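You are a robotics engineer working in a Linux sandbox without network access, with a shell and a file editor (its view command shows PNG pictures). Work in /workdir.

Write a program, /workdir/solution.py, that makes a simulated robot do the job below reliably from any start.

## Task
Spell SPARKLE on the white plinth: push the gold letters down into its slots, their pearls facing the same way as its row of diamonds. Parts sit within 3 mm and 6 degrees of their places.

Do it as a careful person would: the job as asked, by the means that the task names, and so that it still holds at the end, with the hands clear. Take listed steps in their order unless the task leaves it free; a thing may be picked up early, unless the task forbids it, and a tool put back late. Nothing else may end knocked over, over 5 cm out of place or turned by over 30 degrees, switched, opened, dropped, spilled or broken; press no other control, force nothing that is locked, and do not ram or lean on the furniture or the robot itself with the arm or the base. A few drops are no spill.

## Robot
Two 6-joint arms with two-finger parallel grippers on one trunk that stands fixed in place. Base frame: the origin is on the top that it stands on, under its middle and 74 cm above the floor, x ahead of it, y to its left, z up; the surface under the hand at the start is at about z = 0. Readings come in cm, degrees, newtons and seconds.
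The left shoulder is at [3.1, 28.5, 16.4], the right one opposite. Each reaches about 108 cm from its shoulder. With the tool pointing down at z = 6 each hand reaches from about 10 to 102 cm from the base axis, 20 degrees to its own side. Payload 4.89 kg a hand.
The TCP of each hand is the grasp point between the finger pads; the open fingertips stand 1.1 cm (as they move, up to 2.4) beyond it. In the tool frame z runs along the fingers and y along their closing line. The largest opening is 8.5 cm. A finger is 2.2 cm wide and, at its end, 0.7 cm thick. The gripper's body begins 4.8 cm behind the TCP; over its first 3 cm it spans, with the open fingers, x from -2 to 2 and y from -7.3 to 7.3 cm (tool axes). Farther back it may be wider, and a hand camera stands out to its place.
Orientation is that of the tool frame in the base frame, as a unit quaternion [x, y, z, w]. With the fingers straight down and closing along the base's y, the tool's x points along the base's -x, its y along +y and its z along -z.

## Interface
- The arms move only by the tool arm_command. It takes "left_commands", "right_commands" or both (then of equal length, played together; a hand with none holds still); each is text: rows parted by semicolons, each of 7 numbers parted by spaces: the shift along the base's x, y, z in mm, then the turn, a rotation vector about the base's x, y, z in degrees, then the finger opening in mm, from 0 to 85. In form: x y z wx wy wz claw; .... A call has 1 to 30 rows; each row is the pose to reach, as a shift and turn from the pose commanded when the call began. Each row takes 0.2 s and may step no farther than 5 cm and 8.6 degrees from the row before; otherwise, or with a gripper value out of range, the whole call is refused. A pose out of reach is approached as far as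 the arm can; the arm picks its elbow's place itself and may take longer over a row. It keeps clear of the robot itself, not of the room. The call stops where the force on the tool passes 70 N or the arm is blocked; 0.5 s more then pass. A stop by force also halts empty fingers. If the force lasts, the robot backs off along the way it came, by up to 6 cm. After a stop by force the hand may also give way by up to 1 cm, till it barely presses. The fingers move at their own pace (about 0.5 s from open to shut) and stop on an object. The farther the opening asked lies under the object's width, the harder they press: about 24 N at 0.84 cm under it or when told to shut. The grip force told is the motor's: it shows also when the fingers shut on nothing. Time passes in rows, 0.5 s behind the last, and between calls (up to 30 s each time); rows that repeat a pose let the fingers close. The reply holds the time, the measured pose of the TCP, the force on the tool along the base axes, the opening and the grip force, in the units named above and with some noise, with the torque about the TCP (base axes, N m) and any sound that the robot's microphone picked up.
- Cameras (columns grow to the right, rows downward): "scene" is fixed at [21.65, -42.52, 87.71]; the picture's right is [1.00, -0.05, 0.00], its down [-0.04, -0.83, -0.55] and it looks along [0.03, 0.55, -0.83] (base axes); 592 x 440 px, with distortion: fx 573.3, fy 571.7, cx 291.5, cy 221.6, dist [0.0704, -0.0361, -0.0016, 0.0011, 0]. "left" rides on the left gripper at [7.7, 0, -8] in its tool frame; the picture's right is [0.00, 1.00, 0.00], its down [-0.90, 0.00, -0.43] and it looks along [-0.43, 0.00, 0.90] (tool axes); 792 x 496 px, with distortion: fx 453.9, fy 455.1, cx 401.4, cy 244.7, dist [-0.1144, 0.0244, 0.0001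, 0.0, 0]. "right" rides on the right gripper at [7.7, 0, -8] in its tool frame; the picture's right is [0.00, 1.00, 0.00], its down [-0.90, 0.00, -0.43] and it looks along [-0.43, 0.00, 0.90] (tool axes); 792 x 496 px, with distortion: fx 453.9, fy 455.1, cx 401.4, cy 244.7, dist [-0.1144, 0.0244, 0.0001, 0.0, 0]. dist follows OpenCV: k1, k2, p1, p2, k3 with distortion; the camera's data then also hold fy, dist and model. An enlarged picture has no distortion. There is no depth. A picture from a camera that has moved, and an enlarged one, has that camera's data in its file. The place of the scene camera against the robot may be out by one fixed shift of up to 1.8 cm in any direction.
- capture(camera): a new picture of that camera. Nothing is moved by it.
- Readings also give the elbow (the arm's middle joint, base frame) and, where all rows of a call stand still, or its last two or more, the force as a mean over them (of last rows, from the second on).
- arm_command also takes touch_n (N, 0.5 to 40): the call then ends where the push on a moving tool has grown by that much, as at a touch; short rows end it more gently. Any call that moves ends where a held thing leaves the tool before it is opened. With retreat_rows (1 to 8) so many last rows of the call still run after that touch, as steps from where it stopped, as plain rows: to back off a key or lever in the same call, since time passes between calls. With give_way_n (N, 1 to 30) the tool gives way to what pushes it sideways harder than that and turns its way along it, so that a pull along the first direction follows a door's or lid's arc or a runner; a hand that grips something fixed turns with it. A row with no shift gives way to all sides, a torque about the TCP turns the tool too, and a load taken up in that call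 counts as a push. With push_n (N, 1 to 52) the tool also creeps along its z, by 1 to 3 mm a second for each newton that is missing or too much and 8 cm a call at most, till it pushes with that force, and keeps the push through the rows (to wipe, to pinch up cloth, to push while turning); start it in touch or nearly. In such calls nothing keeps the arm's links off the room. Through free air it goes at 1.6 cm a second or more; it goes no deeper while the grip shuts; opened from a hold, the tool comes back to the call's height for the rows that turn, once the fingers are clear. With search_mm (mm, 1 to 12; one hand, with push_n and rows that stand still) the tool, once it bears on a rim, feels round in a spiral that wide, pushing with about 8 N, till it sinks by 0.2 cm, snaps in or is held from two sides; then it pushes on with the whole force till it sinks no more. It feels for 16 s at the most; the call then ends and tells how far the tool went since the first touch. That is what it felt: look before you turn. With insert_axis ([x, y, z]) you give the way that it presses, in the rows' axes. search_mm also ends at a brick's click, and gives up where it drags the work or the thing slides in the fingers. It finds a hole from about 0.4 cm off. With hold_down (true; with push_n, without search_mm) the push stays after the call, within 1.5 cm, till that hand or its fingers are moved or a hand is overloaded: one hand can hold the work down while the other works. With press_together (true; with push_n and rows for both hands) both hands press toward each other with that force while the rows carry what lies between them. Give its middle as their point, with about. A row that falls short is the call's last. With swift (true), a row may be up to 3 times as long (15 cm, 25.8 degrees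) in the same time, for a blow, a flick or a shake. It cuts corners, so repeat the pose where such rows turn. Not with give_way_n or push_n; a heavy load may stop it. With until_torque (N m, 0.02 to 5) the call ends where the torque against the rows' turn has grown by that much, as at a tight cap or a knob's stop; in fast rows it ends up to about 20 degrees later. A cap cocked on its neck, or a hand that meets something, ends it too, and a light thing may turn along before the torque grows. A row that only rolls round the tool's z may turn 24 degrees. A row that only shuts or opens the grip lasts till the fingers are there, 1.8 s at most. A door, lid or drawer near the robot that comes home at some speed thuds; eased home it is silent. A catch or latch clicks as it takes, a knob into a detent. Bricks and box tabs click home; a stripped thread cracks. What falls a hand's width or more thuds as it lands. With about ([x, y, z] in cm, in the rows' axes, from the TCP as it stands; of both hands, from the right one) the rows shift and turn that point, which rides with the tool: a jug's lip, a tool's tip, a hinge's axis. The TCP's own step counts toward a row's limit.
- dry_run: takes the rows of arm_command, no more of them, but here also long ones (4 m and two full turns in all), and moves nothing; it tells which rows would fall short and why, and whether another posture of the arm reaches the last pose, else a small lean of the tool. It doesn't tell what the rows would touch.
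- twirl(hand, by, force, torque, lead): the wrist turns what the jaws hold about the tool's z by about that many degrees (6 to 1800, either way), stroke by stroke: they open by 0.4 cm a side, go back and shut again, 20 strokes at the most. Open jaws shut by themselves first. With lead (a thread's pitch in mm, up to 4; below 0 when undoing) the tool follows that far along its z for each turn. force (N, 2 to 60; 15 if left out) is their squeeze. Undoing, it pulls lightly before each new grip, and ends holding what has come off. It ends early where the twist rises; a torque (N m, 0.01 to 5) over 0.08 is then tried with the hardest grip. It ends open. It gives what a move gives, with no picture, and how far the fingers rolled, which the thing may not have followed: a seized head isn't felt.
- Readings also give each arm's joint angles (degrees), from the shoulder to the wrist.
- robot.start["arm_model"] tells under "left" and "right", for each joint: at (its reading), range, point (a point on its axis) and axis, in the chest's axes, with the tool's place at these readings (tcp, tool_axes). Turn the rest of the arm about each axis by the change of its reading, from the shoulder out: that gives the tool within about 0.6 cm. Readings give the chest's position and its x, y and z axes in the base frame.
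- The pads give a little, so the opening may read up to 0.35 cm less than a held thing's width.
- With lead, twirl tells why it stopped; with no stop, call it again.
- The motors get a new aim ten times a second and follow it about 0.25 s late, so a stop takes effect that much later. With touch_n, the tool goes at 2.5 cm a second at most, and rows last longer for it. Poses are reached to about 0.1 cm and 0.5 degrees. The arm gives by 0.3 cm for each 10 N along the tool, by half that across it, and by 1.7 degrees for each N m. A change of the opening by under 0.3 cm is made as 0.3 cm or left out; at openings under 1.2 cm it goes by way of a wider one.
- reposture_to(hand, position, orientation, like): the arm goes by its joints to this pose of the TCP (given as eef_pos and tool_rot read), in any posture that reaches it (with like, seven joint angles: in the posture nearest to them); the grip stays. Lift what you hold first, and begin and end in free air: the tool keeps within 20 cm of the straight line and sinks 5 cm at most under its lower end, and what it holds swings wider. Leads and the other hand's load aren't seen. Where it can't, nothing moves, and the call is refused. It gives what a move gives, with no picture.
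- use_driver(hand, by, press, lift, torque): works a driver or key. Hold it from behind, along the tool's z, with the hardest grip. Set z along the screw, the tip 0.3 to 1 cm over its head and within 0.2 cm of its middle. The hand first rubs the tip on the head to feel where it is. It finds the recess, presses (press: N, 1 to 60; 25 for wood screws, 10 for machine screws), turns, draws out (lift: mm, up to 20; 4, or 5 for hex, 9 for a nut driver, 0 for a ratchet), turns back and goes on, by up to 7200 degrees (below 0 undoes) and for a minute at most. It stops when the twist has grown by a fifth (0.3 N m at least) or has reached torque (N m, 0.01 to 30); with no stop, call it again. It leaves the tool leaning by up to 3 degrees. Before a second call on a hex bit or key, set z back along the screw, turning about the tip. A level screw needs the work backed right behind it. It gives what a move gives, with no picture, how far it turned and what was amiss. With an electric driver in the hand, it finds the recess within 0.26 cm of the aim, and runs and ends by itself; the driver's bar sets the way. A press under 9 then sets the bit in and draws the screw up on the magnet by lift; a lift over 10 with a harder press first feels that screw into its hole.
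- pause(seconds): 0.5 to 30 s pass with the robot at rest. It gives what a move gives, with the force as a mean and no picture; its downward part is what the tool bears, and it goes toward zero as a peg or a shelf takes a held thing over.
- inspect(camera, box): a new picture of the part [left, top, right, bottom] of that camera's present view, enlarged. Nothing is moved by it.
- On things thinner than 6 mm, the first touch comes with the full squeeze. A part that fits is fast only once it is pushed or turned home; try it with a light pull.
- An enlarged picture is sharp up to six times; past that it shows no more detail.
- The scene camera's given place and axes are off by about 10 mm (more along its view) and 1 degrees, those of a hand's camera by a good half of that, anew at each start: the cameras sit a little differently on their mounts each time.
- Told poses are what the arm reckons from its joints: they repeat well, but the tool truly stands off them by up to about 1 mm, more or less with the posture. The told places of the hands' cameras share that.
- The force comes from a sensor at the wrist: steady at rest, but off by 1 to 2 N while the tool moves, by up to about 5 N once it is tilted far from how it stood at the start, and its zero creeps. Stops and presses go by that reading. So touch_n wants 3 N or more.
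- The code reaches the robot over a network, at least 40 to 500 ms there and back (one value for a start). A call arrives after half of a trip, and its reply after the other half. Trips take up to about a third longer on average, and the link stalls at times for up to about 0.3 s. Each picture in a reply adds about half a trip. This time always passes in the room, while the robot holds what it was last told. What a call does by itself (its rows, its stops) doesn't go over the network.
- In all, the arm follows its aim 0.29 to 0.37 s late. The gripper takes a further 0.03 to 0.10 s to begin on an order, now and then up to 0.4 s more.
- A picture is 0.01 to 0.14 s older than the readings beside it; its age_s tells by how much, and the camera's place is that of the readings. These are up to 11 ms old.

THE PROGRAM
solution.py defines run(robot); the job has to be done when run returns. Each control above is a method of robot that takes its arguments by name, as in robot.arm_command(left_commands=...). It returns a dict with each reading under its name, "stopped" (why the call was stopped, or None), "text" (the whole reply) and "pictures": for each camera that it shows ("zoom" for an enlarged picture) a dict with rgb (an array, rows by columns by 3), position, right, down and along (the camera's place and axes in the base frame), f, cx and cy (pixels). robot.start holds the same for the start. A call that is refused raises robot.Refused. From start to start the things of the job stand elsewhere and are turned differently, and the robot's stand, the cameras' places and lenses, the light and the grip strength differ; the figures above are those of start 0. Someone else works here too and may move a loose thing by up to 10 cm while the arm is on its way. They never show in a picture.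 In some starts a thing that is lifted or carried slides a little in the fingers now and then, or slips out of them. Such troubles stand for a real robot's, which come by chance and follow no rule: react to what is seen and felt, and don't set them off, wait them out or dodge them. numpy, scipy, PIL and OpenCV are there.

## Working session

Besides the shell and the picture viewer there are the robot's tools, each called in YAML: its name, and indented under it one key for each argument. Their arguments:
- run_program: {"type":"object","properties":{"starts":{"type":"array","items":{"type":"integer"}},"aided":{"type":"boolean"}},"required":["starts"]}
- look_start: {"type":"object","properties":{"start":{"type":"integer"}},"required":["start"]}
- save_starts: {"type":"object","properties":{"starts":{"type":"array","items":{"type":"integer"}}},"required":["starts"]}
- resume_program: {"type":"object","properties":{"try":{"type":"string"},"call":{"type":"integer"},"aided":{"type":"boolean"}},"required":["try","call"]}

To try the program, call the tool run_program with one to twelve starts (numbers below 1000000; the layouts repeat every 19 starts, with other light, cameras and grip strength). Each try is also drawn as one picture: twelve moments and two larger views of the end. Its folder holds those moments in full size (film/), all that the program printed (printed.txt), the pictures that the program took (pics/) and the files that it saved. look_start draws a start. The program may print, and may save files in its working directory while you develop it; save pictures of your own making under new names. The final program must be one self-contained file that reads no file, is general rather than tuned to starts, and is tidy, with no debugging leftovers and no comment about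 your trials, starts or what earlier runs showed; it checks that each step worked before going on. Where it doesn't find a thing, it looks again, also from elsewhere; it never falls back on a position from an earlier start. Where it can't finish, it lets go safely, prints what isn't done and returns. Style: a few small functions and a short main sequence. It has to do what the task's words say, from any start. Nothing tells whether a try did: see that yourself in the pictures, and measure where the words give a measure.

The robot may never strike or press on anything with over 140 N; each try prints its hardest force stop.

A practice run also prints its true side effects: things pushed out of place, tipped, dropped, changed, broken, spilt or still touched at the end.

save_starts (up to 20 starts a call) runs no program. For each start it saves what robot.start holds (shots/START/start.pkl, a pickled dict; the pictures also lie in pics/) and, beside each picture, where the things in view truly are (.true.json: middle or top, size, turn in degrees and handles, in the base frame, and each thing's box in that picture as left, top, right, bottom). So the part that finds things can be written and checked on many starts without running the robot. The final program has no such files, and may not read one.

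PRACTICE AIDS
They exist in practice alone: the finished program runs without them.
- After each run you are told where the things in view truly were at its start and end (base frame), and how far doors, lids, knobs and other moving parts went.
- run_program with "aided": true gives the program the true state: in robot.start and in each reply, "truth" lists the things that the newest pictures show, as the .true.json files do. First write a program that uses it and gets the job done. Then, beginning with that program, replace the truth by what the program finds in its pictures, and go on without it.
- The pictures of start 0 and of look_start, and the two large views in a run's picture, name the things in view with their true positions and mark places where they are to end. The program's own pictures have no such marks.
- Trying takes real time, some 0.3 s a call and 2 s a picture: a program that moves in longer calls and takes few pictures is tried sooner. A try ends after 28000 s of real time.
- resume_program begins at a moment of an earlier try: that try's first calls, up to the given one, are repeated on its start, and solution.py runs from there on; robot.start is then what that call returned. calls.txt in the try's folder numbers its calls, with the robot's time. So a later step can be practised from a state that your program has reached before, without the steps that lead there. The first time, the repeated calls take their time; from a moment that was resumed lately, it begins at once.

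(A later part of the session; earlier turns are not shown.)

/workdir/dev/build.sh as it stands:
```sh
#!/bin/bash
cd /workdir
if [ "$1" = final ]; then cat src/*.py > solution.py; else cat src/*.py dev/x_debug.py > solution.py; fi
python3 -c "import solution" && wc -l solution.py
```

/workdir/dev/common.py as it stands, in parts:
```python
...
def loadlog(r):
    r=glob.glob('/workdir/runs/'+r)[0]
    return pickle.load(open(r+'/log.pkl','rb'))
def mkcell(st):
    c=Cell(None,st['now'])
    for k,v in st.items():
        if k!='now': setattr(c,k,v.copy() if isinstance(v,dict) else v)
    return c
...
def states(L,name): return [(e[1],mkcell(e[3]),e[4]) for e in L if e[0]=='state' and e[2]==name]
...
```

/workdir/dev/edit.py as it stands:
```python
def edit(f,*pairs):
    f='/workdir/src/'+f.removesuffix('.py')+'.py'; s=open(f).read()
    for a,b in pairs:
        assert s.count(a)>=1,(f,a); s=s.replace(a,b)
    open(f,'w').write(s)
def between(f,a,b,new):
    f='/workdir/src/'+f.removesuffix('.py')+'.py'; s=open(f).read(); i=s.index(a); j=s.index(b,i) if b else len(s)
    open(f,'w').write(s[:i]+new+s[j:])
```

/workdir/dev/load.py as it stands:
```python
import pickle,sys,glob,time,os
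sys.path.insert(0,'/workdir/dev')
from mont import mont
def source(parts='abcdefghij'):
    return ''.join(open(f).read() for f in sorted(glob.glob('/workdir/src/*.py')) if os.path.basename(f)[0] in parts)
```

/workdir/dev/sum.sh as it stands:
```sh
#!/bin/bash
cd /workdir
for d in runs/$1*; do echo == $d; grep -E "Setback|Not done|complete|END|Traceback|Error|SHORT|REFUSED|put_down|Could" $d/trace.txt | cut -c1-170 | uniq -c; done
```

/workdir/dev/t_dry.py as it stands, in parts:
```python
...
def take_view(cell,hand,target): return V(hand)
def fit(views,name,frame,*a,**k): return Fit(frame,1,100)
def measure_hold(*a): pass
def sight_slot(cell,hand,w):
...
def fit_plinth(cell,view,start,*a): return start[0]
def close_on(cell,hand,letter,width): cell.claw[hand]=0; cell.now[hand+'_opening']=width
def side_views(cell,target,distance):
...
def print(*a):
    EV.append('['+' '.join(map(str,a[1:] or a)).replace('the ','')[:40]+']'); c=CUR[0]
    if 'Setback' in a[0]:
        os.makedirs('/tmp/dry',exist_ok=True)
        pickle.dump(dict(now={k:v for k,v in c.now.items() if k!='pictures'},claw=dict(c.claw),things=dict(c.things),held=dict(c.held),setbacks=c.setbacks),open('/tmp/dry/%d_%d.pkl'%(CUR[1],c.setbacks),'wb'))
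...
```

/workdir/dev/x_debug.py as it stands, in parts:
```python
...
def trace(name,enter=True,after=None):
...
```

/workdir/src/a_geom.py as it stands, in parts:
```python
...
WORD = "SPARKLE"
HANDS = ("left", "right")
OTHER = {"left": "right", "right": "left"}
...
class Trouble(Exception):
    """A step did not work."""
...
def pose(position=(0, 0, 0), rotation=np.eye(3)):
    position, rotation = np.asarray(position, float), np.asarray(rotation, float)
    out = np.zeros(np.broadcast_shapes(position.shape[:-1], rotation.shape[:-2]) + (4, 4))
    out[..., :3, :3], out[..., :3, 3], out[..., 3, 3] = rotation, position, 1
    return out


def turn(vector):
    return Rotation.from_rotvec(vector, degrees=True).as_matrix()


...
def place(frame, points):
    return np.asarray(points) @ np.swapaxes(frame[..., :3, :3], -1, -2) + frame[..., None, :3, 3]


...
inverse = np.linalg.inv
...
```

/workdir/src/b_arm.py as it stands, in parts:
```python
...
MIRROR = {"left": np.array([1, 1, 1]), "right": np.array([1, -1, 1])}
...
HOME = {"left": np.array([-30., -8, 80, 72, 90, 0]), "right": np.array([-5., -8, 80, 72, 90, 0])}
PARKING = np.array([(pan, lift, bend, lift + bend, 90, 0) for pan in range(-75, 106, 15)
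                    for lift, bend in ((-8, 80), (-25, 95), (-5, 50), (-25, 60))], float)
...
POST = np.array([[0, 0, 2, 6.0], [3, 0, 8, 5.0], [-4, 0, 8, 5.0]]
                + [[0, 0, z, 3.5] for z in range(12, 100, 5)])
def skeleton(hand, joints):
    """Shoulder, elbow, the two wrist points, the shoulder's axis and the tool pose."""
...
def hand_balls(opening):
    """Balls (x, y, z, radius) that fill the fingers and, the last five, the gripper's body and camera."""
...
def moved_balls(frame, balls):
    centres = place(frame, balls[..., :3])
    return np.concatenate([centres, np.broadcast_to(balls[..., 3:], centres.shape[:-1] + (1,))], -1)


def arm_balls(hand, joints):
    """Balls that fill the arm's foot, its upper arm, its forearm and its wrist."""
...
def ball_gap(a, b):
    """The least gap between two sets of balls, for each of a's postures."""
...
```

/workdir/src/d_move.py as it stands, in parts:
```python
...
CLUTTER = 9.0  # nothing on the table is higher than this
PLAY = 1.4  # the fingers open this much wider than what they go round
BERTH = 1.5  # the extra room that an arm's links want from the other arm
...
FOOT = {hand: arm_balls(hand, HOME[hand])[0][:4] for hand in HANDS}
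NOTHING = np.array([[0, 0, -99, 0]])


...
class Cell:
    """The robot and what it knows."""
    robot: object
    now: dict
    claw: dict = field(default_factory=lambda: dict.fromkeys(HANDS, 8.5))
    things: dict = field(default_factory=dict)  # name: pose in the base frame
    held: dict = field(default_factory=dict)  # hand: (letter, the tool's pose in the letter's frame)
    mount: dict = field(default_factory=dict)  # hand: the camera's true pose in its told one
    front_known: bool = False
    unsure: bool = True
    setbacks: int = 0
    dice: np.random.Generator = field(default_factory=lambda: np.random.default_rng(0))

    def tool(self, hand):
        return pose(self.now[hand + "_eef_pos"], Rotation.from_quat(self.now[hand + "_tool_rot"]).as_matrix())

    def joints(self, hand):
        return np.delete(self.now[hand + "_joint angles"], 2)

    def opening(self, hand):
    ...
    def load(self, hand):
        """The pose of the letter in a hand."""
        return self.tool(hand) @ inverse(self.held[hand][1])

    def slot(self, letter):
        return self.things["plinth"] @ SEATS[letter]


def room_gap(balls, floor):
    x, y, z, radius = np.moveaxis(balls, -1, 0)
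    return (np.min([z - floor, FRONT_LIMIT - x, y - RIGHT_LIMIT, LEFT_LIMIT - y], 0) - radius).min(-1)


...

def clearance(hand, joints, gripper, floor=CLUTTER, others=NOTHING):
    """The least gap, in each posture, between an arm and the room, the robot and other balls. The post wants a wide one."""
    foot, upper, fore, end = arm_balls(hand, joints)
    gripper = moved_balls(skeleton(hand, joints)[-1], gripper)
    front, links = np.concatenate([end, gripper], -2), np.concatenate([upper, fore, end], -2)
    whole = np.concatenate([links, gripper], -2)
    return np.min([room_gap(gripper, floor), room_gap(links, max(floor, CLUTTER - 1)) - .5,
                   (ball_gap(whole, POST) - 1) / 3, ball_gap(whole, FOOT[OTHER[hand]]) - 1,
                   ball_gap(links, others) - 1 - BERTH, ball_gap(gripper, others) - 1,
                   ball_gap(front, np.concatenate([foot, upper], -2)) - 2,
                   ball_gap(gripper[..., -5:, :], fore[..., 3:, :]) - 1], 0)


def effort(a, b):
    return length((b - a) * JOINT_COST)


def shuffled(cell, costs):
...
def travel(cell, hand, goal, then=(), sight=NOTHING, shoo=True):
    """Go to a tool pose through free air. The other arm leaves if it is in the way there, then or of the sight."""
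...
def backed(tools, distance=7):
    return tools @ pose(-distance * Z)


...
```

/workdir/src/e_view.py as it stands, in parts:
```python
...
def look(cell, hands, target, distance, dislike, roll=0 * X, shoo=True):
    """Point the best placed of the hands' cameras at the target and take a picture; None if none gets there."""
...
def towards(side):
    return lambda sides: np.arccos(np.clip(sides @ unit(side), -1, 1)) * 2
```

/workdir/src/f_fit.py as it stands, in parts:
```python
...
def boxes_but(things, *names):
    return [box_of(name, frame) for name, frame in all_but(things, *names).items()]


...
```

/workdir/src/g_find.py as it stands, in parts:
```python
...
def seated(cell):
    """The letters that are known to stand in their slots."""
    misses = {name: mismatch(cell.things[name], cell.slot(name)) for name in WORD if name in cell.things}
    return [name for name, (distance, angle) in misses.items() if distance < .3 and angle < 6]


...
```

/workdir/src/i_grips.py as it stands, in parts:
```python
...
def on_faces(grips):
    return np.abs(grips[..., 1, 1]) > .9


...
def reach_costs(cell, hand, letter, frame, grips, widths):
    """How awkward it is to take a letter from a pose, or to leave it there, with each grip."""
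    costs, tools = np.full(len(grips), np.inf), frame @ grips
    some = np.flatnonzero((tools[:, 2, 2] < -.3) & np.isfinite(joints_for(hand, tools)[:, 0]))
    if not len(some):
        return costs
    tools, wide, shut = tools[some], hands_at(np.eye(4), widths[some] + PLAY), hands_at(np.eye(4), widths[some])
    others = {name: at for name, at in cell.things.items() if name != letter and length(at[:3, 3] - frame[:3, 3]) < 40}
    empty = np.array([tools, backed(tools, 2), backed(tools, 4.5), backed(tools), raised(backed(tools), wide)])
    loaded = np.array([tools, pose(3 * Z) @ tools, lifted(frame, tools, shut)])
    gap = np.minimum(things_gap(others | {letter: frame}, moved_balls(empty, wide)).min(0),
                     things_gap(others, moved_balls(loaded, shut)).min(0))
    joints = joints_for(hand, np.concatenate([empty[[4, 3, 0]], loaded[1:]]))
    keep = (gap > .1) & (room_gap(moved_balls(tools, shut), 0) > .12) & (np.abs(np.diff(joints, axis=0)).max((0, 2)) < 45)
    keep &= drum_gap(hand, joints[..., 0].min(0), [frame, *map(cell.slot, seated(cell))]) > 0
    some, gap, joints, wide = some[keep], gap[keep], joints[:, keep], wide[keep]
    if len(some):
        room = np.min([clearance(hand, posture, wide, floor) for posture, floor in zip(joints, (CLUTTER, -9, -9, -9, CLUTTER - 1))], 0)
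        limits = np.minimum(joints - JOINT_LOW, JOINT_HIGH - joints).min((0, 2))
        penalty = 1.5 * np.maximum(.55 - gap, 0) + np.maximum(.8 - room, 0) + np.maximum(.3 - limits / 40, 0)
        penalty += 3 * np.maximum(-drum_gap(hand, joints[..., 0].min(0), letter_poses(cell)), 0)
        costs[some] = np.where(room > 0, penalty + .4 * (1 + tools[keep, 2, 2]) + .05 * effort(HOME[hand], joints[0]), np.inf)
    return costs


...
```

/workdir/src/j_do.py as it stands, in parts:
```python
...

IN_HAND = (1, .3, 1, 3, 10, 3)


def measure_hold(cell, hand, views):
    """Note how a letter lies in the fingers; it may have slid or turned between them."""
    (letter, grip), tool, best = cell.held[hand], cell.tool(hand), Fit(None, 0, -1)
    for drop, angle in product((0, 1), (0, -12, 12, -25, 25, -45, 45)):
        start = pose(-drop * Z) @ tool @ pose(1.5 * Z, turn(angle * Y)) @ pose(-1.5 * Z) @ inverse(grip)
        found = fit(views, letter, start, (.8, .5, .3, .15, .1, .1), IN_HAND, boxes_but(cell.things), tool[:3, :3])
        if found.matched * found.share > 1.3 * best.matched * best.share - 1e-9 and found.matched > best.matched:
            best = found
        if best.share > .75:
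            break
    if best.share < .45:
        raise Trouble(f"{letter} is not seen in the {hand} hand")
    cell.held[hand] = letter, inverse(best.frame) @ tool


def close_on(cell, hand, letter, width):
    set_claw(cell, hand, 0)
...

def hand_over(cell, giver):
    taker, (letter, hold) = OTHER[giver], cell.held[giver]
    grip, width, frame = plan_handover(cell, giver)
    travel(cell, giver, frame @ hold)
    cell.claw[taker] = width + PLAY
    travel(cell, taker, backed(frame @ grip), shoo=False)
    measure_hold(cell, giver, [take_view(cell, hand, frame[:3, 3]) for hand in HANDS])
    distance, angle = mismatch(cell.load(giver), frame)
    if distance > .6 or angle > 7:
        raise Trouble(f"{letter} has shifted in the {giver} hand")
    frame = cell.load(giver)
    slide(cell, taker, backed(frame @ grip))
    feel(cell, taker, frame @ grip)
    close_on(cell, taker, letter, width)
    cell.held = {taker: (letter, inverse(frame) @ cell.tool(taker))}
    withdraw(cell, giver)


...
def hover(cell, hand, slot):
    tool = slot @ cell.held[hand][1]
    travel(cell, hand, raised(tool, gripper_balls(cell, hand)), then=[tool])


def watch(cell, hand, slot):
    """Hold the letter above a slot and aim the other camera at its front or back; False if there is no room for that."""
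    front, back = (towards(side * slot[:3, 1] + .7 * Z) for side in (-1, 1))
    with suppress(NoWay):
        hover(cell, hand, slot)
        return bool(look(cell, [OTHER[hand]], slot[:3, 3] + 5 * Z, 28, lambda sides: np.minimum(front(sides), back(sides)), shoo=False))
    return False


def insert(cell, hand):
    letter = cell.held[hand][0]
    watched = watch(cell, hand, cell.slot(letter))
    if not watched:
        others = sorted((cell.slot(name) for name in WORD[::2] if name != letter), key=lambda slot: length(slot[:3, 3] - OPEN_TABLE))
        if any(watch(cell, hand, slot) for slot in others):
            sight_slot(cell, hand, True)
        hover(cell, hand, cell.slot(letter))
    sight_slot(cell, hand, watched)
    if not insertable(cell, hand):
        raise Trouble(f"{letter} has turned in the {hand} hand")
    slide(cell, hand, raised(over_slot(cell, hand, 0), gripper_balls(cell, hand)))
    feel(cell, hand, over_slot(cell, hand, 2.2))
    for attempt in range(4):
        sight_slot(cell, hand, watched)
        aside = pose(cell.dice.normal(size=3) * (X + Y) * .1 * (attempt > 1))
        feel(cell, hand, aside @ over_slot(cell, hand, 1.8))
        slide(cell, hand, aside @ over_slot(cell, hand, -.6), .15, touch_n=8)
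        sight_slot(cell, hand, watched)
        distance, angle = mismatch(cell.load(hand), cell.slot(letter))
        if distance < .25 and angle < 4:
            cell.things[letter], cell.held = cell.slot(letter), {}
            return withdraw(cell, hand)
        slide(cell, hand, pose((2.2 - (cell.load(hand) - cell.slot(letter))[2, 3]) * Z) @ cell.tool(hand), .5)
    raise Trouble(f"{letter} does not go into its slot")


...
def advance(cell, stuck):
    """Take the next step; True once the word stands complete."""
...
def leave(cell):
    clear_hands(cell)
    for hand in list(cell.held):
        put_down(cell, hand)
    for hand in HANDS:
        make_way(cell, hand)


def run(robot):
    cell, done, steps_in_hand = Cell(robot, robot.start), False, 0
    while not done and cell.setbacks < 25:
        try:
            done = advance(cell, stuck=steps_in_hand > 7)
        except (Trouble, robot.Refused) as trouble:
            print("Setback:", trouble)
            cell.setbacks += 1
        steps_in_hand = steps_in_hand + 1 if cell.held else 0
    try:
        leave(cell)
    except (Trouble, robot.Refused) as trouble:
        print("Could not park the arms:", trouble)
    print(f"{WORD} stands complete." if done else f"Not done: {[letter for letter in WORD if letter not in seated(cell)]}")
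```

```bash
cd /workdir/dev; cat > t_env.py <<'E'
exec(open('/workdir/dev/common.py').read())
import re,ast
np.set_printoptions(precision=1,suppress=True,linewidth=220)
ZS=np.arange(2,-21,-2.)
def G(h,J):
    foot,upper,fore,end=arm_balls(h,J[h]); T=skeleton(h,J[h])[-1]; g=moved_balls(T,np.array([(0,0,z,0) for z in ZS])); of,ou,ofo,oe=arm_balls(OTHER[h],J[OTHER[h]])
    B=dict(foot=foot[:4],drum=foot[4:],upper=upper,fore=fore[3:],post=POST,ofoot=of[:4],odrum=of[4:],oupper=ou,ofore=ofo,oend=oe)
    return {b:ball_gap(g[:,None],B[b]) for b in B}
seen=set(); print(' '*60,ZS)
for f in sorted(glob.glob('/workdir/runs/0[12]*/trace.txt')):
    for b in open(f).read().split('SHORT')[1:]:
        b=b[:1500]; m=re.search(r'(left|right) hand out of reach.*?\(row \d+: ([^;]*);',b)
        if not m: continue
        h=m[1]; J={k:np.delete(ast.literal_eval(re.search(k+r'_joint angles: (.*)',b)[1]),2) for k in HANDS}
        g={k:v for k,v in G(h,J).items() if (k[0]=='o')==('other' in m[2])}
        if 'other' in m[2]: g|={'X'+k:v for k,v in G(OTHER[h],J).items() if k[0]=='o'}
        s=sorted(g.items(),key=lambda kv:kv[1].min())[0]; key=(f,s[0],round(s[1].min()))
        if key not in seen: seen.add(key); print('%-12s %-5s %-34s %-7s'%(f.split('/')[3],h,J[h].round().astype(int),s[0]),s[1])
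M={}
for r in sorted(glob.glob('/workdir/runs/01[1-9]*/log.pkl')):
    for e in pickle.load(open(r,'rb')):
        c=mkcell(e[4] if e[0]=='view' else e[3]); J={h:c.joints(h) for h in HANDS}
        for h in HANDS:
            for k,v in G(h,J).items(): M[k]=np.minimum(M.get(k,99),v)
for k,v in M.items(): print('%-60s'%k,v)
E
timeout 500 python3 t_env.py
```

```text
                                                             [  2.   0.  -2.  -4.  -6.  -8. -10. -12. -14. -16. -18. -20.]
011_start12  right [57 11 74 90 79 70]                oupper  [10.4 11.  11.5 12.  12.6 13.1 13.6 14.3 14.8 15.3 16.1 16.5]
011_start12  left  [-43 -19 101  66  75  78]          Xoupper [10.4 11.  11.5 12.  12.6 13.1 13.6 14.3 14.8 15.3 16.  16.5]
011_start14  right [52 13 64 71 80 27]                ofore   [15.3 14.1 13.1 12.2 11.5 11.  10.7 10.7 10.9 11.3 12.  12.8]
011_start2   left  [  96  -14  142   98  147 -129]    fore    [15.  13.5 12.1 10.8  9.8  8.9  8.3  8.   8.   8.3  8.9  9.8]
015_start17  left  [  94  -13  143  103  147 -144]    fore    [15.  13.5 12.1 10.9  9.8  8.9  8.3  8.   8.   8.3  9.   9.8]
016_start19  right [ 79  14 114 132 104  67]          post    [8.3 8.4 8.7 9.4 9.9 9.8 9.3 9.1 8.9 8.5 8.4 8.1]
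016_start19  left  [-84 -20 134  70  86   4]          drum    [ 3.7  4.9  6.3  7.9  9.6 11.3 13.1 14.9 16.8 18.6 20.5 22.4]
016_start34  left  [ 12  -7  59  51  90 -34]          oend    [ 7.   6.9  7.   7.   7.3  7.9  8.7  9.8 11.1 12.5 14.  15.6]
016_start34  left  [ 94 -15  81  70  82  -6]          post    [11.8 11.6 11.4 11.4 11.  10.9 10.7 10.5 10.6 10.2 10.1 10. ]
016_start34  left  [ 98 -12  71  62  85  -5]          post    [13.2 13.2 13.  12.9 12.8 12.6 12.7 12.4 12.4 12.3 12.1 12.2]
016_start35  left  [104  -9  81  68  88  -1]          fore    [27.  25.3 23.7 22.1 20.6 19.1 17.8 16.5 15.4 14.4 13.6 12.9]
016_start36  left  [116  -1 104  63 123 -82]          fore    [19.7 18.2 16.7 15.4 14.1 13.  12.1 11.4 10.9 10.6 10.7 10.9]
016_start36  left  [ 99 -11  76  65  90   0]          post    [11.8 11.8 11.7 11.9 11.7 11.7 11.7 11.7 11.8 11.6 11.7 11.7]
016_start36  left  [  90  -17  140  104  146 -135]    fore    [15.1 13.6 12.2 11.   9.9  9.   8.4  8.1  8.1  8.4  9.   9.9]
016_start37  left  [104  -9  83  74  90   1]          fore    [26.8 25.1 23.5 21.9 20.4 18.9 17.6 16.4 15.2 14.3 13.5 12.9]
019_start47  left  [-59  -7  84  76  94 -65]          Xoupper [ 9.3  9.6 10.2 10.5 10.9 11.5 11.7 12.2 12.6 12.9 13.5 13.8]
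019_start53  left  [-60  -7  86  78  96 -72]          Xoupper [ 9.3  9.6 10.2 10.4 10.9 11.4 11.7 12.1 12.6 12.9 13.4 13.8]
019_start53  left  [  92  -47   86  117  116 -133]    fore    [21.2 19.6 18.1 16.7 15.4 14.3 13.3 12.4 11.8 11.4 11.2 11.3]
019_start53  left  [  -1  -32  144   86  113 -117]    foot    [ 6.2  7.   8.1  9.2 10.1 11.2 12.4 13.8 15.3 16.8 18.4 20.1]
019_start53  left  [-15 -33 139  80 103 133]          drum    [ 5.9  6.6  7.5  8.5  9.7 11.  12.5 14.  15.6 17.3 19.  20.8]
019_start53  right [  68   37   81  110   60 -106]    ofoot   [ 5.4  6.   6.5  6.7  7.2  7.8  8.2  8.9  9.7 10.8 12.  13.4]
019_start53  right [  68   37   81  110   60 -106]    ofoot   [ 5.5  6.   6.4  6.7  7.2  7.8  8.2  8.9  9.8 10.9 12.2 13.6]
foot                                                         [ 5.5  6.3  7.3  8.5  9.4 10.4 11.4 12.4 13.5 14.8 16.1 17.4]
drum                                                         [ 3.7  4.9  5.5  6.2  7.2  8.2  9.4 10.8 11.2 11.8 12.6 13.5]
upper                                                        [ 6.2  7.8  9.4 10.4 11.6 12.3 12.9 13.8 14.7 15.  15.3 15.8]
fore                                                         [14.8 13.3 11.9 10.7  9.6  8.8  8.2  7.9  7.9  8.3  8.9  9.8]
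post                                                         [7.7 7.6 7.7 8.2 8.9 9.3 9.2 9.1 8.8 8.5 8.4 8. ]
ofoot                                                        [5.4 5.9 6.1 6.5 6.7 7.1 7.7 7.8 7.8 7.9 8.3 8.9]
odrum                                                        [ 6.4  6.2  6.4  6.9  7.6  8.6  8.8  9.2  9.9 10.7 11.6 12.5]
oupper                                                       [8.5 8.  7.6 7.4 7.6 7.6 7.7 8.1 8.5 8.8 9.2 8.6]
ofore                                                        [ 9.   9.5 10.2 11.1 10.9 10.2  9.6  9.1  8.9  9.   9.3  9.5]
oend                                                         [ 2.8  4.6  5.6  6.9  8.4  9.5  9.7 10.3 11.  10.7 10.   9.6]
```

```bash
cd /workdir/dev; cat > t_x.py <<'E'
exec(open('/workdir/dev/common.py').read())
np.set_printoptions(precision=2,suppress=True,linewidth=200)
L=loadlog('019_start53')
for call,c,a in states(L,'sight_slot'):
    if 596<call<625 or 897<call<920 or call>992:
        T=c.tool('right'); print(call,T[:3,3],T[:3,2],c.load('right')[:3,3],c.joints('right'),c.now['text'][:0], [l for l in c.now['text'].split('\n') if 'reach' in l or 'stopped' in l])
E
python3 t_x.py | cut -c1-300
```

```text
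600 [ 7.41 29.8  16.16] [-0.49  0.08 -0.87] [ 5.52 30.17 11.44] [  68.3   33.    77.4  103.4   60.8 -104.7]  []
604 [ 7.63 29.75  9.89] [-0.5   0.07 -0.86] [ 5.56 30.19  5.08] [  68.1   36.8   80.9  109.9   60.6 -105.6]  []
608 [ 7.63 29.75  9.36] [-0.5   0.07 -0.86] [ 5.53 30.22  4.57] [  68.    37.2   81.3  110.5   60.3 -106.3]  ['right hand out of reach, approached as far as the arm can: row 4 (row 4: the arm would meet the other arm; short by 0.4 cm and 0.0 degrees)']
611 [ 7.63 29.74  9.78] [-0.5   0.07 -0.86] [ 5.57 30.22  4.99] [  68.    36.9   81.1  110.    60.3 -106.3]  []
615 [ 7.58 29.85  9.54] [-0.5   0.07 -0.86] [ 5.49 30.35  4.74] [  68.1   37.2   81.   110.3   60.3 -106.2]  ['right hand out of reach, approached as far as the arm can: row 3 (row 3: the arm would meet the other arm; short by 0.3 cm and 0.0 degrees)']
618 [ 7.58 29.81  9.87] [-0.5   0.07 -0.86] [ 5.49 30.28  5.08] [  68.1   36.9   80.9  109.9   60.3 -106.2]  []
622 [ 7.58 29.8   9.5 ] [-0.5   0.07 -0.86] [ 5.54 30.26  4.66] [  68.1   37.1   81.   110.3   60.7 -105.5]  ['right hand out of reach, approached as far as the arm can: row 3 (row 3: the arm would meet the other arm; short by 0.3 cm and 0.0 degrees)']
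903 [ 7.43 29.76 18.17] [-0.49  0.08 -0.87] [ 5.59 30.14 11.41] [  68.3   32.1   75.8  100.8   60.8 -104.8]  []
907 [ 7.49 29.82 12.51] [-0.44  0.07 -0.9 ] [ 5.54 30.29  5.03] [  69.4   34.9   79.3  108.2   64.4 -103.1]  []
911 [ 7.46 29.8  11.87] [-0.44  0.06 -0.9 ] [ 5.51 30.23  4.38] [  69.4   35.3   79.4  108.6   64.4 -103.6]  ['right hand out of reach, approached as far as the arm can: row 4 (row 4: the arm would meet the other arm; short by 0.4 cm and 0.0 degrees)']
914 [ 7.45 29.81 12.47] [-0.44  0.06 -0.9 ] [ 5.5  30.28  4.98] [  69.4   35.    79.1  107.9   64.4 -103.6]  []
918 [ 7.45 29.69 11.81] [-0.44  0.06 -0.9 ] [ 5.53 30.13  4.33] [  69.4   35.2   79.7  108.8   64.4 -103.6]  ['right hand out of reach, approached as far as the arm can: row 4 (row 4: the arm would meet the other arm; short by 0.3 cm and 0.0 degrees)']
997 [ 7.43 29.82 18.22] [-0.5   0.07 -0.86] [ 5.47 30.24 11.42] [ 68.2  32.4  75.2 100.   60.6  74.9]  []
1001 [ 7.48 29.69 11.91] [-0.51  0.08 -0.86] [ 5.52 30.06  5.04] [ 68.   35.5  80.2 107.8  60.   74.9]  []
1005 [ 7.43 29.79  9.93] [-0.5   0.07 -0.86] [ 5.5  30.14  3.05] [ 68.3  36.8  80.9 109.9  60.7  74.8]  ['right hand out of reach, approached as far as the arm can: row 14 (row 14: the arm would meet the other arm; short by 0.4 cm and 0.0 degrees)']
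```

```bash
cd /workdir/dev; python3 - <<'E'
import sys; sys.path.insert(0,'/workdir/dev')
from edit import *
edit('d_move',
('''NOTHING = np.array([[0, 0, -99, 0]])
''','''ENVELOPE = np.array([[0, 0, -11, 7.8]])  # the robot keeps its own parts out of this ball round a hand
NOTHING = np.array([[0, 0, -99, 0]])
'''))
between('d_move','def clearance(','def effort(','''def clearance(hand, joints, gripper, floor=CLUTTER, others=NOTHING):
    """The least gap, in each posture, between an arm and the room, the robot and other balls.

    The post wants a wide gap, and the wrist has to stay ahead of the shoulder or the arm flips over."""
    foot, upper, fore, end = arm_balls(hand, joints)
    shoulder, _, _, centre, aside, tool = skeleton(hand, joints)
    gripper, links = moved_balls(tool, gripper), np.concatenate([upper, fore, end], -2)
    front = np.concatenate([end, gripper, moved_balls(tool, ENVELOPE)], -2)
    whole = np.concatenate([upper, fore, front], -2)
    return np.min([room_gap(gripper, floor), room_gap(links, max(floor, CLUTTER - 1)) - .5,
                   (ball_gap(whole, POST) - 1) / 3, ball_gap(whole, FOOT[OTHER[hand]]) - 1,
                   ball_gap(links, others) - 1 - BERTH, ball_gap(gripper, others) - 1,
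                   ball_gap(front, np.concatenate([foot, upper], -2)) - 2, 2 * ball_gap(front[..., -6:, :], fore[..., 3:, :]) - .6,
                   np.cross(centre - shoulder, aside)[..., 2] * MIRROR[hand][1] - 6], 0)


''')
edit('i_grips',
('''        room = np.min([clearance(hand, posture, wide, floor) for posture, floor in zip(joints, (CLUTTER, -9, -9, -9, CLUTTER - 1))], 0)
''','''        room = np.array([clearance(hand, posture, wide, floor) for posture, floor in zip(joints, (CLUTTER, -9, -9, -9, CLUTTER - 1))])
'''),
('np.maximum(.8 - room, 0) +','.5 * np.maximum(2 - room[1:4].min(0), 0) +'),
('np.where(room > 0, penalty','np.where(room.min(0) > 0, penalty'))
between('j_do','def measure_hold(','def close_on(','''def measure_hold(cell, hand, views):
    """Note how a letter lies in the fingers. It may have slid or turned, but only a clear sight proves a big change."""
    (letter, grip), tool, best = cell.held[hand], cell.tool(hand), None
    for drop, angle in product((0, 1), (0, -12, 12, -25, 25, -45, 45)):
        start = pose(-drop * Z) @ tool @ pose(1.5 * Z, turn(angle * Y)) @ pose(-1.5 * Z) @ inverse(grip)
        found = fit(views, letter, start, (.8, .5, .3, .15, .1, .1), IN_HAND, boxes_but(cell.things), tool[:3, :3])
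        if best is None or found.share > max(best.share + .15, .8) and found.matched > best.matched:
            best = found
        if best.share > .8:
            break
    if best.share < .45:
        raise Trouble(f"{letter} is not seen in the {hand} hand")
    cell.held[hand] = letter, inverse(best.frame) @ tool


''')
edit('j_do',
('''    cell.claw[taker] = width + PLAY
    travel(cell, taker, backed(frame @ grip), shoo=False)
    measure_hold(cell, giver, [take_view(cell, hand, frame[:3, 3]) for hand in HANDS])
''','''    views = [look_at_face(cell, taker, frame, 2.4, 0)] if on_faces(hold) else []
    cell.claw[taker] = width + PLAY
    travel(cell, taker, backed(frame @ grip), shoo=False)
    measure_hold(cell, giver, [*filter(None, views), *(take_view(cell, hand, frame[:3, 3]) for hand in HANDS)])
'''),
('''def hand_over(cell, giver):''','''def look_at_face(cell, hand, frame, height, slant):
    """A view of the front or the back of a letter at this pose, past the other arm, or None."""
    front, back = (towards(side * frame[:3, 1] + slant * Z) for side in (-1, 1))
    return look(cell, [hand], place(frame, [height * Z])[0], 28, lambda sides: 1.5 * np.minimum(front(sides), back(sides)), shoo=False)


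def hand_over(cell, giver):'''),
('''    front, back = (towards(side * slot[:3, 1] + .7 * Z) for side in (-1, 1))
    with suppress(NoWay):
        hover(cell, hand, slot)
        return bool(look(cell, [OTHER[hand]], slot[:3, 3] + 5 * Z, 28, lambda sides: np.minimum(front(sides), back(sides)), shoo=False))
''','''    with suppress(NoWay):
        hover(cell, hand, slot)
        return bool(look_at_face(cell, OTHER[hand], slot, 5, .7))
'''))
E
cat > t_x.py <<'E'
exec(open('/workdir/dev/common.py').read())
for h in HANDS:
    s=skeleton(h,HOME[h]); print(np.cross(s[3]-s[0],s[4])[2]*MIRROR[h][1], clearance(h,HOME[h],hand_balls(8.5)), np.sum(clearance(h,PARKING,hand_balls(8.5))>2),len(PARKING))
E
python3 t_x.py; (timeout 550 python3 t_dry.py 0 2 4 6 8 10 12 14 16 18 > /tmp/d0 & timeout 550 python3 t_dry.py 1 3 5 7 9 11 13 15 17 >/tmp/d1; wait); cat /tmp/d0 /tmp/d1
```

```text
41.36655864796724 5.568794800140981 41 52
41.36655864796724 3.770029585506684 15 52
0 survey | S:r ins-r | P:l ins-l | A:l ins-l | K:l ins-l | L:l ins-l | R:r pass ins-l | E:l pass ins-r check2 [SPARKLE stands complete.] cpu 15
2 survey | P:r pass ins-l | A:l pass ins-r | R:r pass ins-l | L:r pass ins-l | E:l ins-l | K:l pass ins-r | S:r pass ins-l check2 [SPARKLE stands complete.] cpu 11
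4 survey | S:r pass ins-l | P:l ins-l | A:l ins-l | R:r pass ins-l | K:l ins-l | L:l pass ins-r | E:l pass ins-r check2 [SPARKLE stands complete.] cpu 9
6 survey | S:r ins-r | P:r pass ins-l | A:l ins-l | R:r pass ins-l | K:l ins-l | L:l ins-l | E:l ins-l check2 [SPARKLE stands complete.] cpu 9
8 survey | S:r pass ins-l | P:r pass ins-l | A:l ins-l | R:r pass ins-l | K:l pass ins-r | L:l ins-l | E:l ins-l check2 [SPARKLE stands complete.] cpu 10
10 survey | S:r pass ins-l | P:r pass ins-l | A:l ins-l | R:r pass ins-l | K:l pass ins-r | L:l ins-l | E:l pass ins-r check2 [SPARKLE stands complete.] cpu 11
12 survey | P:r pass ins-l | A:l pass ins-r | R:r pass ins-l | K:l ins-l | L:r ins-r | E:l pass ins-r | S:l pass ins-r check2 [SPARKLE stands complete.] cpu 12
14 survey | S:l ins-l | R:r pass ins-l | K:l pass ins-r | L:r pass ins-l | E:l pass ins-r | P:l pass ins-r SHOVE [no letter lay within fingers' reach] survey respawn A[17. 29.] | A:r pass ins-l check2 [SPARKLE stands complete.] cpu 25
16 survey | S:r pass ins-l | A:l pass ins-r | R:r ins-r | K:l ins-l | L:r ins-r | P:l pass ins-r | E:l ins-l check2 [SPARKLE stands complete.] cpu 11
18 survey | P:l ins-l | A:l ins-l | R:r ins-r | L:r pass ins-l | E:l ins-l | K:l pass ins-r | S:r pass ins-l check2 [SPARKLE stands complete.] cpu 11
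1 survey | S:r ins-r | P:r pass ins-l | R:r pass ins-l | K:l pass ins-r | L:l ins-l | E:l pass ins-r | A:l pass ins-r check2 [SPARKLE stands complete.] cpu 19
3 survey | S:r pass ins-l | P:r pass ins-l | A:l pass ins-r | R:r pass ins-l | K:l ins-l | L:l ins-l | E:l ins-l check2 [SPARKLE stands complete.] cpu 10
5 survey | S:l ins-l | P:l ins-l | R:r ins-r | K:l pass ins-r | L:l pass ins-r | E:l pass ins-r | A:l pass pass ins-l check2 [SPARKLE stands complete.] cpu 14
7 survey | S:l ins-l | P:r pass ins-l | R:l pass ins-r | K:l pass ins-r | L:r ins-r | E:l ins-l SHOVE [no letter lay within fingers' reach] survey respawn A[16. 60.] | A:l pass ins-r check2 [SPARKLE stands complete.] cpu 17
9 survey | A:l ins-l | R:r pass ins-l | L:l ins-l | E:l ins-l | K:l pass ins-r | S:r pass ins-l | P:r pass ins-l check2 [SPARKLE stands complete.] cpu 11
11 survey | S:l ins-l | P:r ins-r | A:l pass ins-r | R:r pass ins-l | K:l ins-l | L:r pass ins-l | E:l pass ins-r check2 [SPARKLE stands complete.] cpu 11
13 survey | P:r pass ins-l | A:l pass ins-r | K:l ins-l | L:r ins-r | E:l ins-l | R:r pass ins-l | S:r pass ins-l check2 [SPARKLE stands complete.] cpu 16
15 survey | R:l ins-l | K:l pass ins-r | L:l ins-l | E:l pass ins-r SHOVE [no letter lay within fingers' reach] survey respawn A[33. 38.] | A:l pass ins-r | S:r ins-r | P:l pass ins-r check2 [SPARKLE stands complete.] cpu 18
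17 survey | R:l ins-l | K:l ins-l | L:r pass ins-l | E:l ins-l | A:l pass pass ins-l | S:r ins-r | P:r ins-r check2 [SPARKLE stands complete.] cpu 10
```

```bash
cd /workdir/dev; python3 - <<'E'
import sys; sys.path.insert(0,'/workdir/dev')
from edit import *
edit('j_do',
('''            cell.things[letter], cell.held = cell.slot(letter), {}
''','''            cell.things[letter], cell.held, cell.setbacks = cell.slot(letter), {}, 0
'''))
between('j_do','def run(robot):',None,'''def run(robot):
    cell, done, steps_in_hand = Cell(robot, robot.start), False, 0
    for _ in range(MOST_STEPS):
        try:
            done = advance(cell, stuck=steps_in_hand > 7)
        except (Trouble, robot.Refused) as trouble:
            print("Setback:", trouble)
            cell.setbacks, steps_in_hand = cell.setbacks + 1, steps_in_hand + 1
        steps_in_hand = steps_in_hand + 1 if cell.held else 0
        if done or cell.setbacks > MOST_SETBACKS:
            break
    try:
        leave(cell)
    except (Trouble, robot.Refused) as trouble:
        print("Could not park the arms:", trouble)
    print(f"{WORD} stands complete." if done else f"Not done: {[letter for letter in WORD if letter not in seated(cell)]}")
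''')
edit('j_do',('''IN_HAND = (1, .3, 1, 3, 10, 3)
''','''IN_HAND = (1, .3, 1, 3, 10, 3)
MOST_STEPS, MOST_SETBACKS = 150, 20
'''))
edit('d_move',('''    setbacks: int = 0
''','''    setbacks: int = 0  # since the last letter went in
'''))
E
cd ..; dev/build.sh
```

```text
1787 solution.py
```

run_program:
  starts: [72,66,52,64]
  aided: true

```text
start 72: the program ran to its end; ended at 844 s after 386 calls; force stops 0; side effects: none; picture: runs/020_start72/film.png
truly, at the start (base frame, cm): white plinth middle [20.4, 27.9, 1.4], turned -9.0 degrees; gold s-shaped letter middle [31.5, -10.3, 4.4], turned -90.0 degrees; gold p-shaped letter middle [22.4, 4.0, 0.7], turned 165.0 degrees; gold r-shaped letter middle [31.5, -3.1, 4.4], turned -90.0 degrees; gold k-shaped letter middle [36.3, 65.3, 0.7], turned 141.0 degrees; gold l-shaped letter middle [22.5, -4.7, 4.4], turned -90.0 degrees; gold e-shaped letter middle [40.9, 47.8, 2.1], turned -179.0 degrees; letter stand middle [27.0, -7.5, 1.0], turned -90.0 degrees
truly, at the end (base frame, cm): white plinth middle [20.4, 27.9, 1.4], turned -9.0 degrees; gold s-shaped letter middle [5.6, 30.2, 5.2], turned -9.0 degrees; gold p-shaped letter middle [10.6, 29.4, 5.2], turned -8.0 degrees; gold a-shaped letter middle [15.4, 28.6, 5.2], turned -9.0 degrees; gold r-shaped letter middle [20.4, 27.9, 5.2], turned -9.0 degrees; gold k-shaped letter middle [25.3, 27.1, 5.2], turned -9.0 degrees; gold l-shaped letter middle [30.3, 26.3, 5.2], turned -9.0 degrees; gold e-shaped letter middle [35.3, 25.5, 5.2], turned -9.0 degrees
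SPARKLE stands complete.

start 66: the program ran to its end; ended at 860 s after 397 calls; force stops 0; side effects: none; picture: runs/020_start66/film.png
truly, at the start (base frame, cm): white plinth middle [29.6, 24.0, 1.4], turned -33.0 degrees; gold s-shaped letter middle [46.2, -8.6, 0.7], turned 83.0 degrees; gold p-shaped letter middle [28.7, -22.0, 0.7], turned 4.0 degrees; gold a-shaped letter middle [27.4, 54.2, 4.4], turned -92.0 degrees; gold r-shaped letter middle [20.2, -4.4, 0.7], turned -93.0 degrees; gold k-shaped letter middle [33.7, 60.9, 2.1], turned 172.0 degrees; gold l-shaped letter middle [27.5, -4.7, 4.4], turned -90.0 degrees; gold e-shaped letter middle [36.2, 48.3, 4.4], turned -92.0 degrees; letter stand middle [32.0, -7.5, 1.0], turned -90.0 degrees; letter stand middle [31.8, 51.3, 1.0], turned -92.0 degrees; gold t-shaped letter middle [27.2, 47.0, 4.4], turned -92.0 degrees
truly, at the end (base frame, cm): white plinth middle [29.6, 24.0, 1.4], turned -33.0 degrees; gold s-shaped letter middle [17.1, 32.2, 5.2], turned -33.0 degrees; gold p-shaped letter middle [21.3, 29.5, 5.2], turned -34.0 degrees; gold a-shaped letter middle [25.4, 26.7, 5.2], turned -35.0 degrees; gold r-shaped letter middle [29.6, 24.0, 5.2], turned -32.0 degrees; gold k-shaped letter middle [33.8, 21.2, 5.2], turned -34.0 degrees; gold l-shaped letter middle [37.9, 18.5, 5.2], turned -33.0 degrees; gold e-shaped letter middle [42.2, 15.7, 5.2], turned -34.0 degrees
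SPARKLE stands complete.

start 52: the program ran to its end; ended at 888 s after 401 calls; force stops 0; side effects: none; picture: runs/020_start52/film.png
truly, at the start (base frame, cm): white plinth middle [25.6, 21.1, 1.4], turned -126.0 degrees; gold s-shaped letter middle [36.5, -10.3, 4.4], turned -90.0 degrees; gold p-shaped letter middle [25.4, -16.3, 2.0], turned 84.0 degrees; gold a-shaped letter middle [21.5, 44.2, 0.7], turned 149.0 degrees; gold r-shaped letter middle [47.3, -3.7, 0.6], turned -123.0 degrees; gold k-shaped letter middle [47.6, 59.3, 0.7], turned 88.0 degrees; gold l-shaped letter middle [36.1, -20.9, 0.6], turned -146.0 degrees; gold e-shaped letter middle [48.8, 48.4, 0.7], turned 44.0 degrees; letter stand middle [32.0, -7.5, 1.0], turned -90.0 degrees
truly, at the end (base frame, cm): white plinth middle [25.6, 21.1, 1.4], turned -126.0 degrees; gold s-shaped letter middle [34.5, 33.2, 5.2], turned -126.0 degrees; gold p-shaped letter middle [31.5, 29.1, 5.2], turned -127.0 degrees; gold a-shaped letter middle [28.5, 25.1, 5.2], turned -126.0 degrees; gold r-shaped letter middle [25.6, 21.1, 5.2], turned -126.0 degrees; gold k-shaped letter middle [22.6, 17.1, 5.2], turned -126.0 degrees; gold l-shaped letter middle [19.6, 13.1, 5.2], turned -127.0 degrees; gold e-shaped letter middle [16.7, 9.0, 5.2], turned -127.0 degrees
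SPARKLE stands complete.

start 64: the program ran to its end; ended at 928 s after 430 calls; force stops 0; side effects: none; picture: runs/020_start64/film.png
truly, at the start (base frame, cm): white plinth middle [28.4, 18.0, 1.4], turned -110.0 degrees; gold s-shaped letter middle [36.5, -15.3, 4.4], turned -90.0 degrees; gold p-shaped letter middle [44.7, -10.8, 0.7], turned 70.0 degrees; gold a-shaped letter middle [19.7, 50.3, 0.7], turned -132.0 degrees; gold r-shaped letter middle [19.2, -13.6, 0.7], turned -86.0 degrees; gold k-shaped letter middle [48.3, 44.9, 0.6], turned -53.0 degrees; gold l-shaped letter middle [22.9, -5.8, 3.6], turned -103.0 degrees; gold e-shaped letter middle [36.5, 43.7, 4.4], turned -90.0 degrees; letter stand middle [32.0, -12.5, 1.0], turned -90.0 degrees
truly, at the end (base frame, cm): white plinth middle [28.4, 18.0, 1.4], turned -110.0 degrees; gold s-shaped letter middle [33.6, 32.0, 5.2], turned -110.0 degrees; gold p-shaped letter middle [31.9, 27.4, 5.2], turned -111.0 degrees; gold a-shaped letter middle [30.2, 22.7, 5.2], turned -110.0 degrees; gold r-shaped letter middle [28.4, 18.0, 5.2], turned -111.0 degrees; gold k-shaped letter middle [26.6, 13.3, 5.2], turned -110.0 degrees; gold l-shaped letter middle [24.9, 8.7, 5.2], turned -110.0 degrees; gold e-shaped letter middle [23.2, 4.0, 5.2], turned -109.0 degrees
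SPARKLE stands complete.
```

```bash
cd /workdir; dev/sum.sh 020
```

```text
== runs/020_start52
      1  294  654.3    SHORT P([14.89, 27.69, 3.8] r[-140.9, -50.5, 24.9]) t: 654.3
      1 Setback: no letter lay within the fingers' reach
      1  333  746.8    SHORT P([16.41, 35.75, 3.98] r[-44.0, -124.4, -19.2]) t: 746.8
      1 Setback: the left hand met something
      1  334  747.7  SHORT P([16.44, 35.73, 12.32] r[-44.0, -124.4, -19.2]) t: 747.7
      1 SPARKLE stands complete.
      1  401  888.2  END cpu 97
== runs/020_start64
      1   14   23.0   SHORT P([25.24, 42.24, 37.01] r[-41.4, -164.1, -15.3]) t: 23.0
      1 Setback: P slipped out of the right hand
      1 Setback: no letter lay within the fingers' reach
      1 Setback: A slipped out of the left hand
      1 SPARKLE stands complete.
      1  430  928.3  END cpu 77
== runs/020_start66
      1   14   26.0   SHORT P([25.24, 42.24, 37.01] r[-41.4, -164.1, -15.3]) t: 26.0
      1 Setback: A slipped out of the left hand
      1 Setback: S slipped out of the right hand
      1 SPARKLE stands complete.
      1  397  859.5  END cpu 68
== runs/020_start72
      1   14   25.5   SHORT P([25.24, 42.24, 37.01] r[-41.4, -164.1, -15.3]) t: 25.5
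      1 Setback: no letter lay within the fingers' reach
      1 Setback: S slipped out of the right hand
      1 SPARKLE stands complete.
      1  386  844.3  END cpu 73
```

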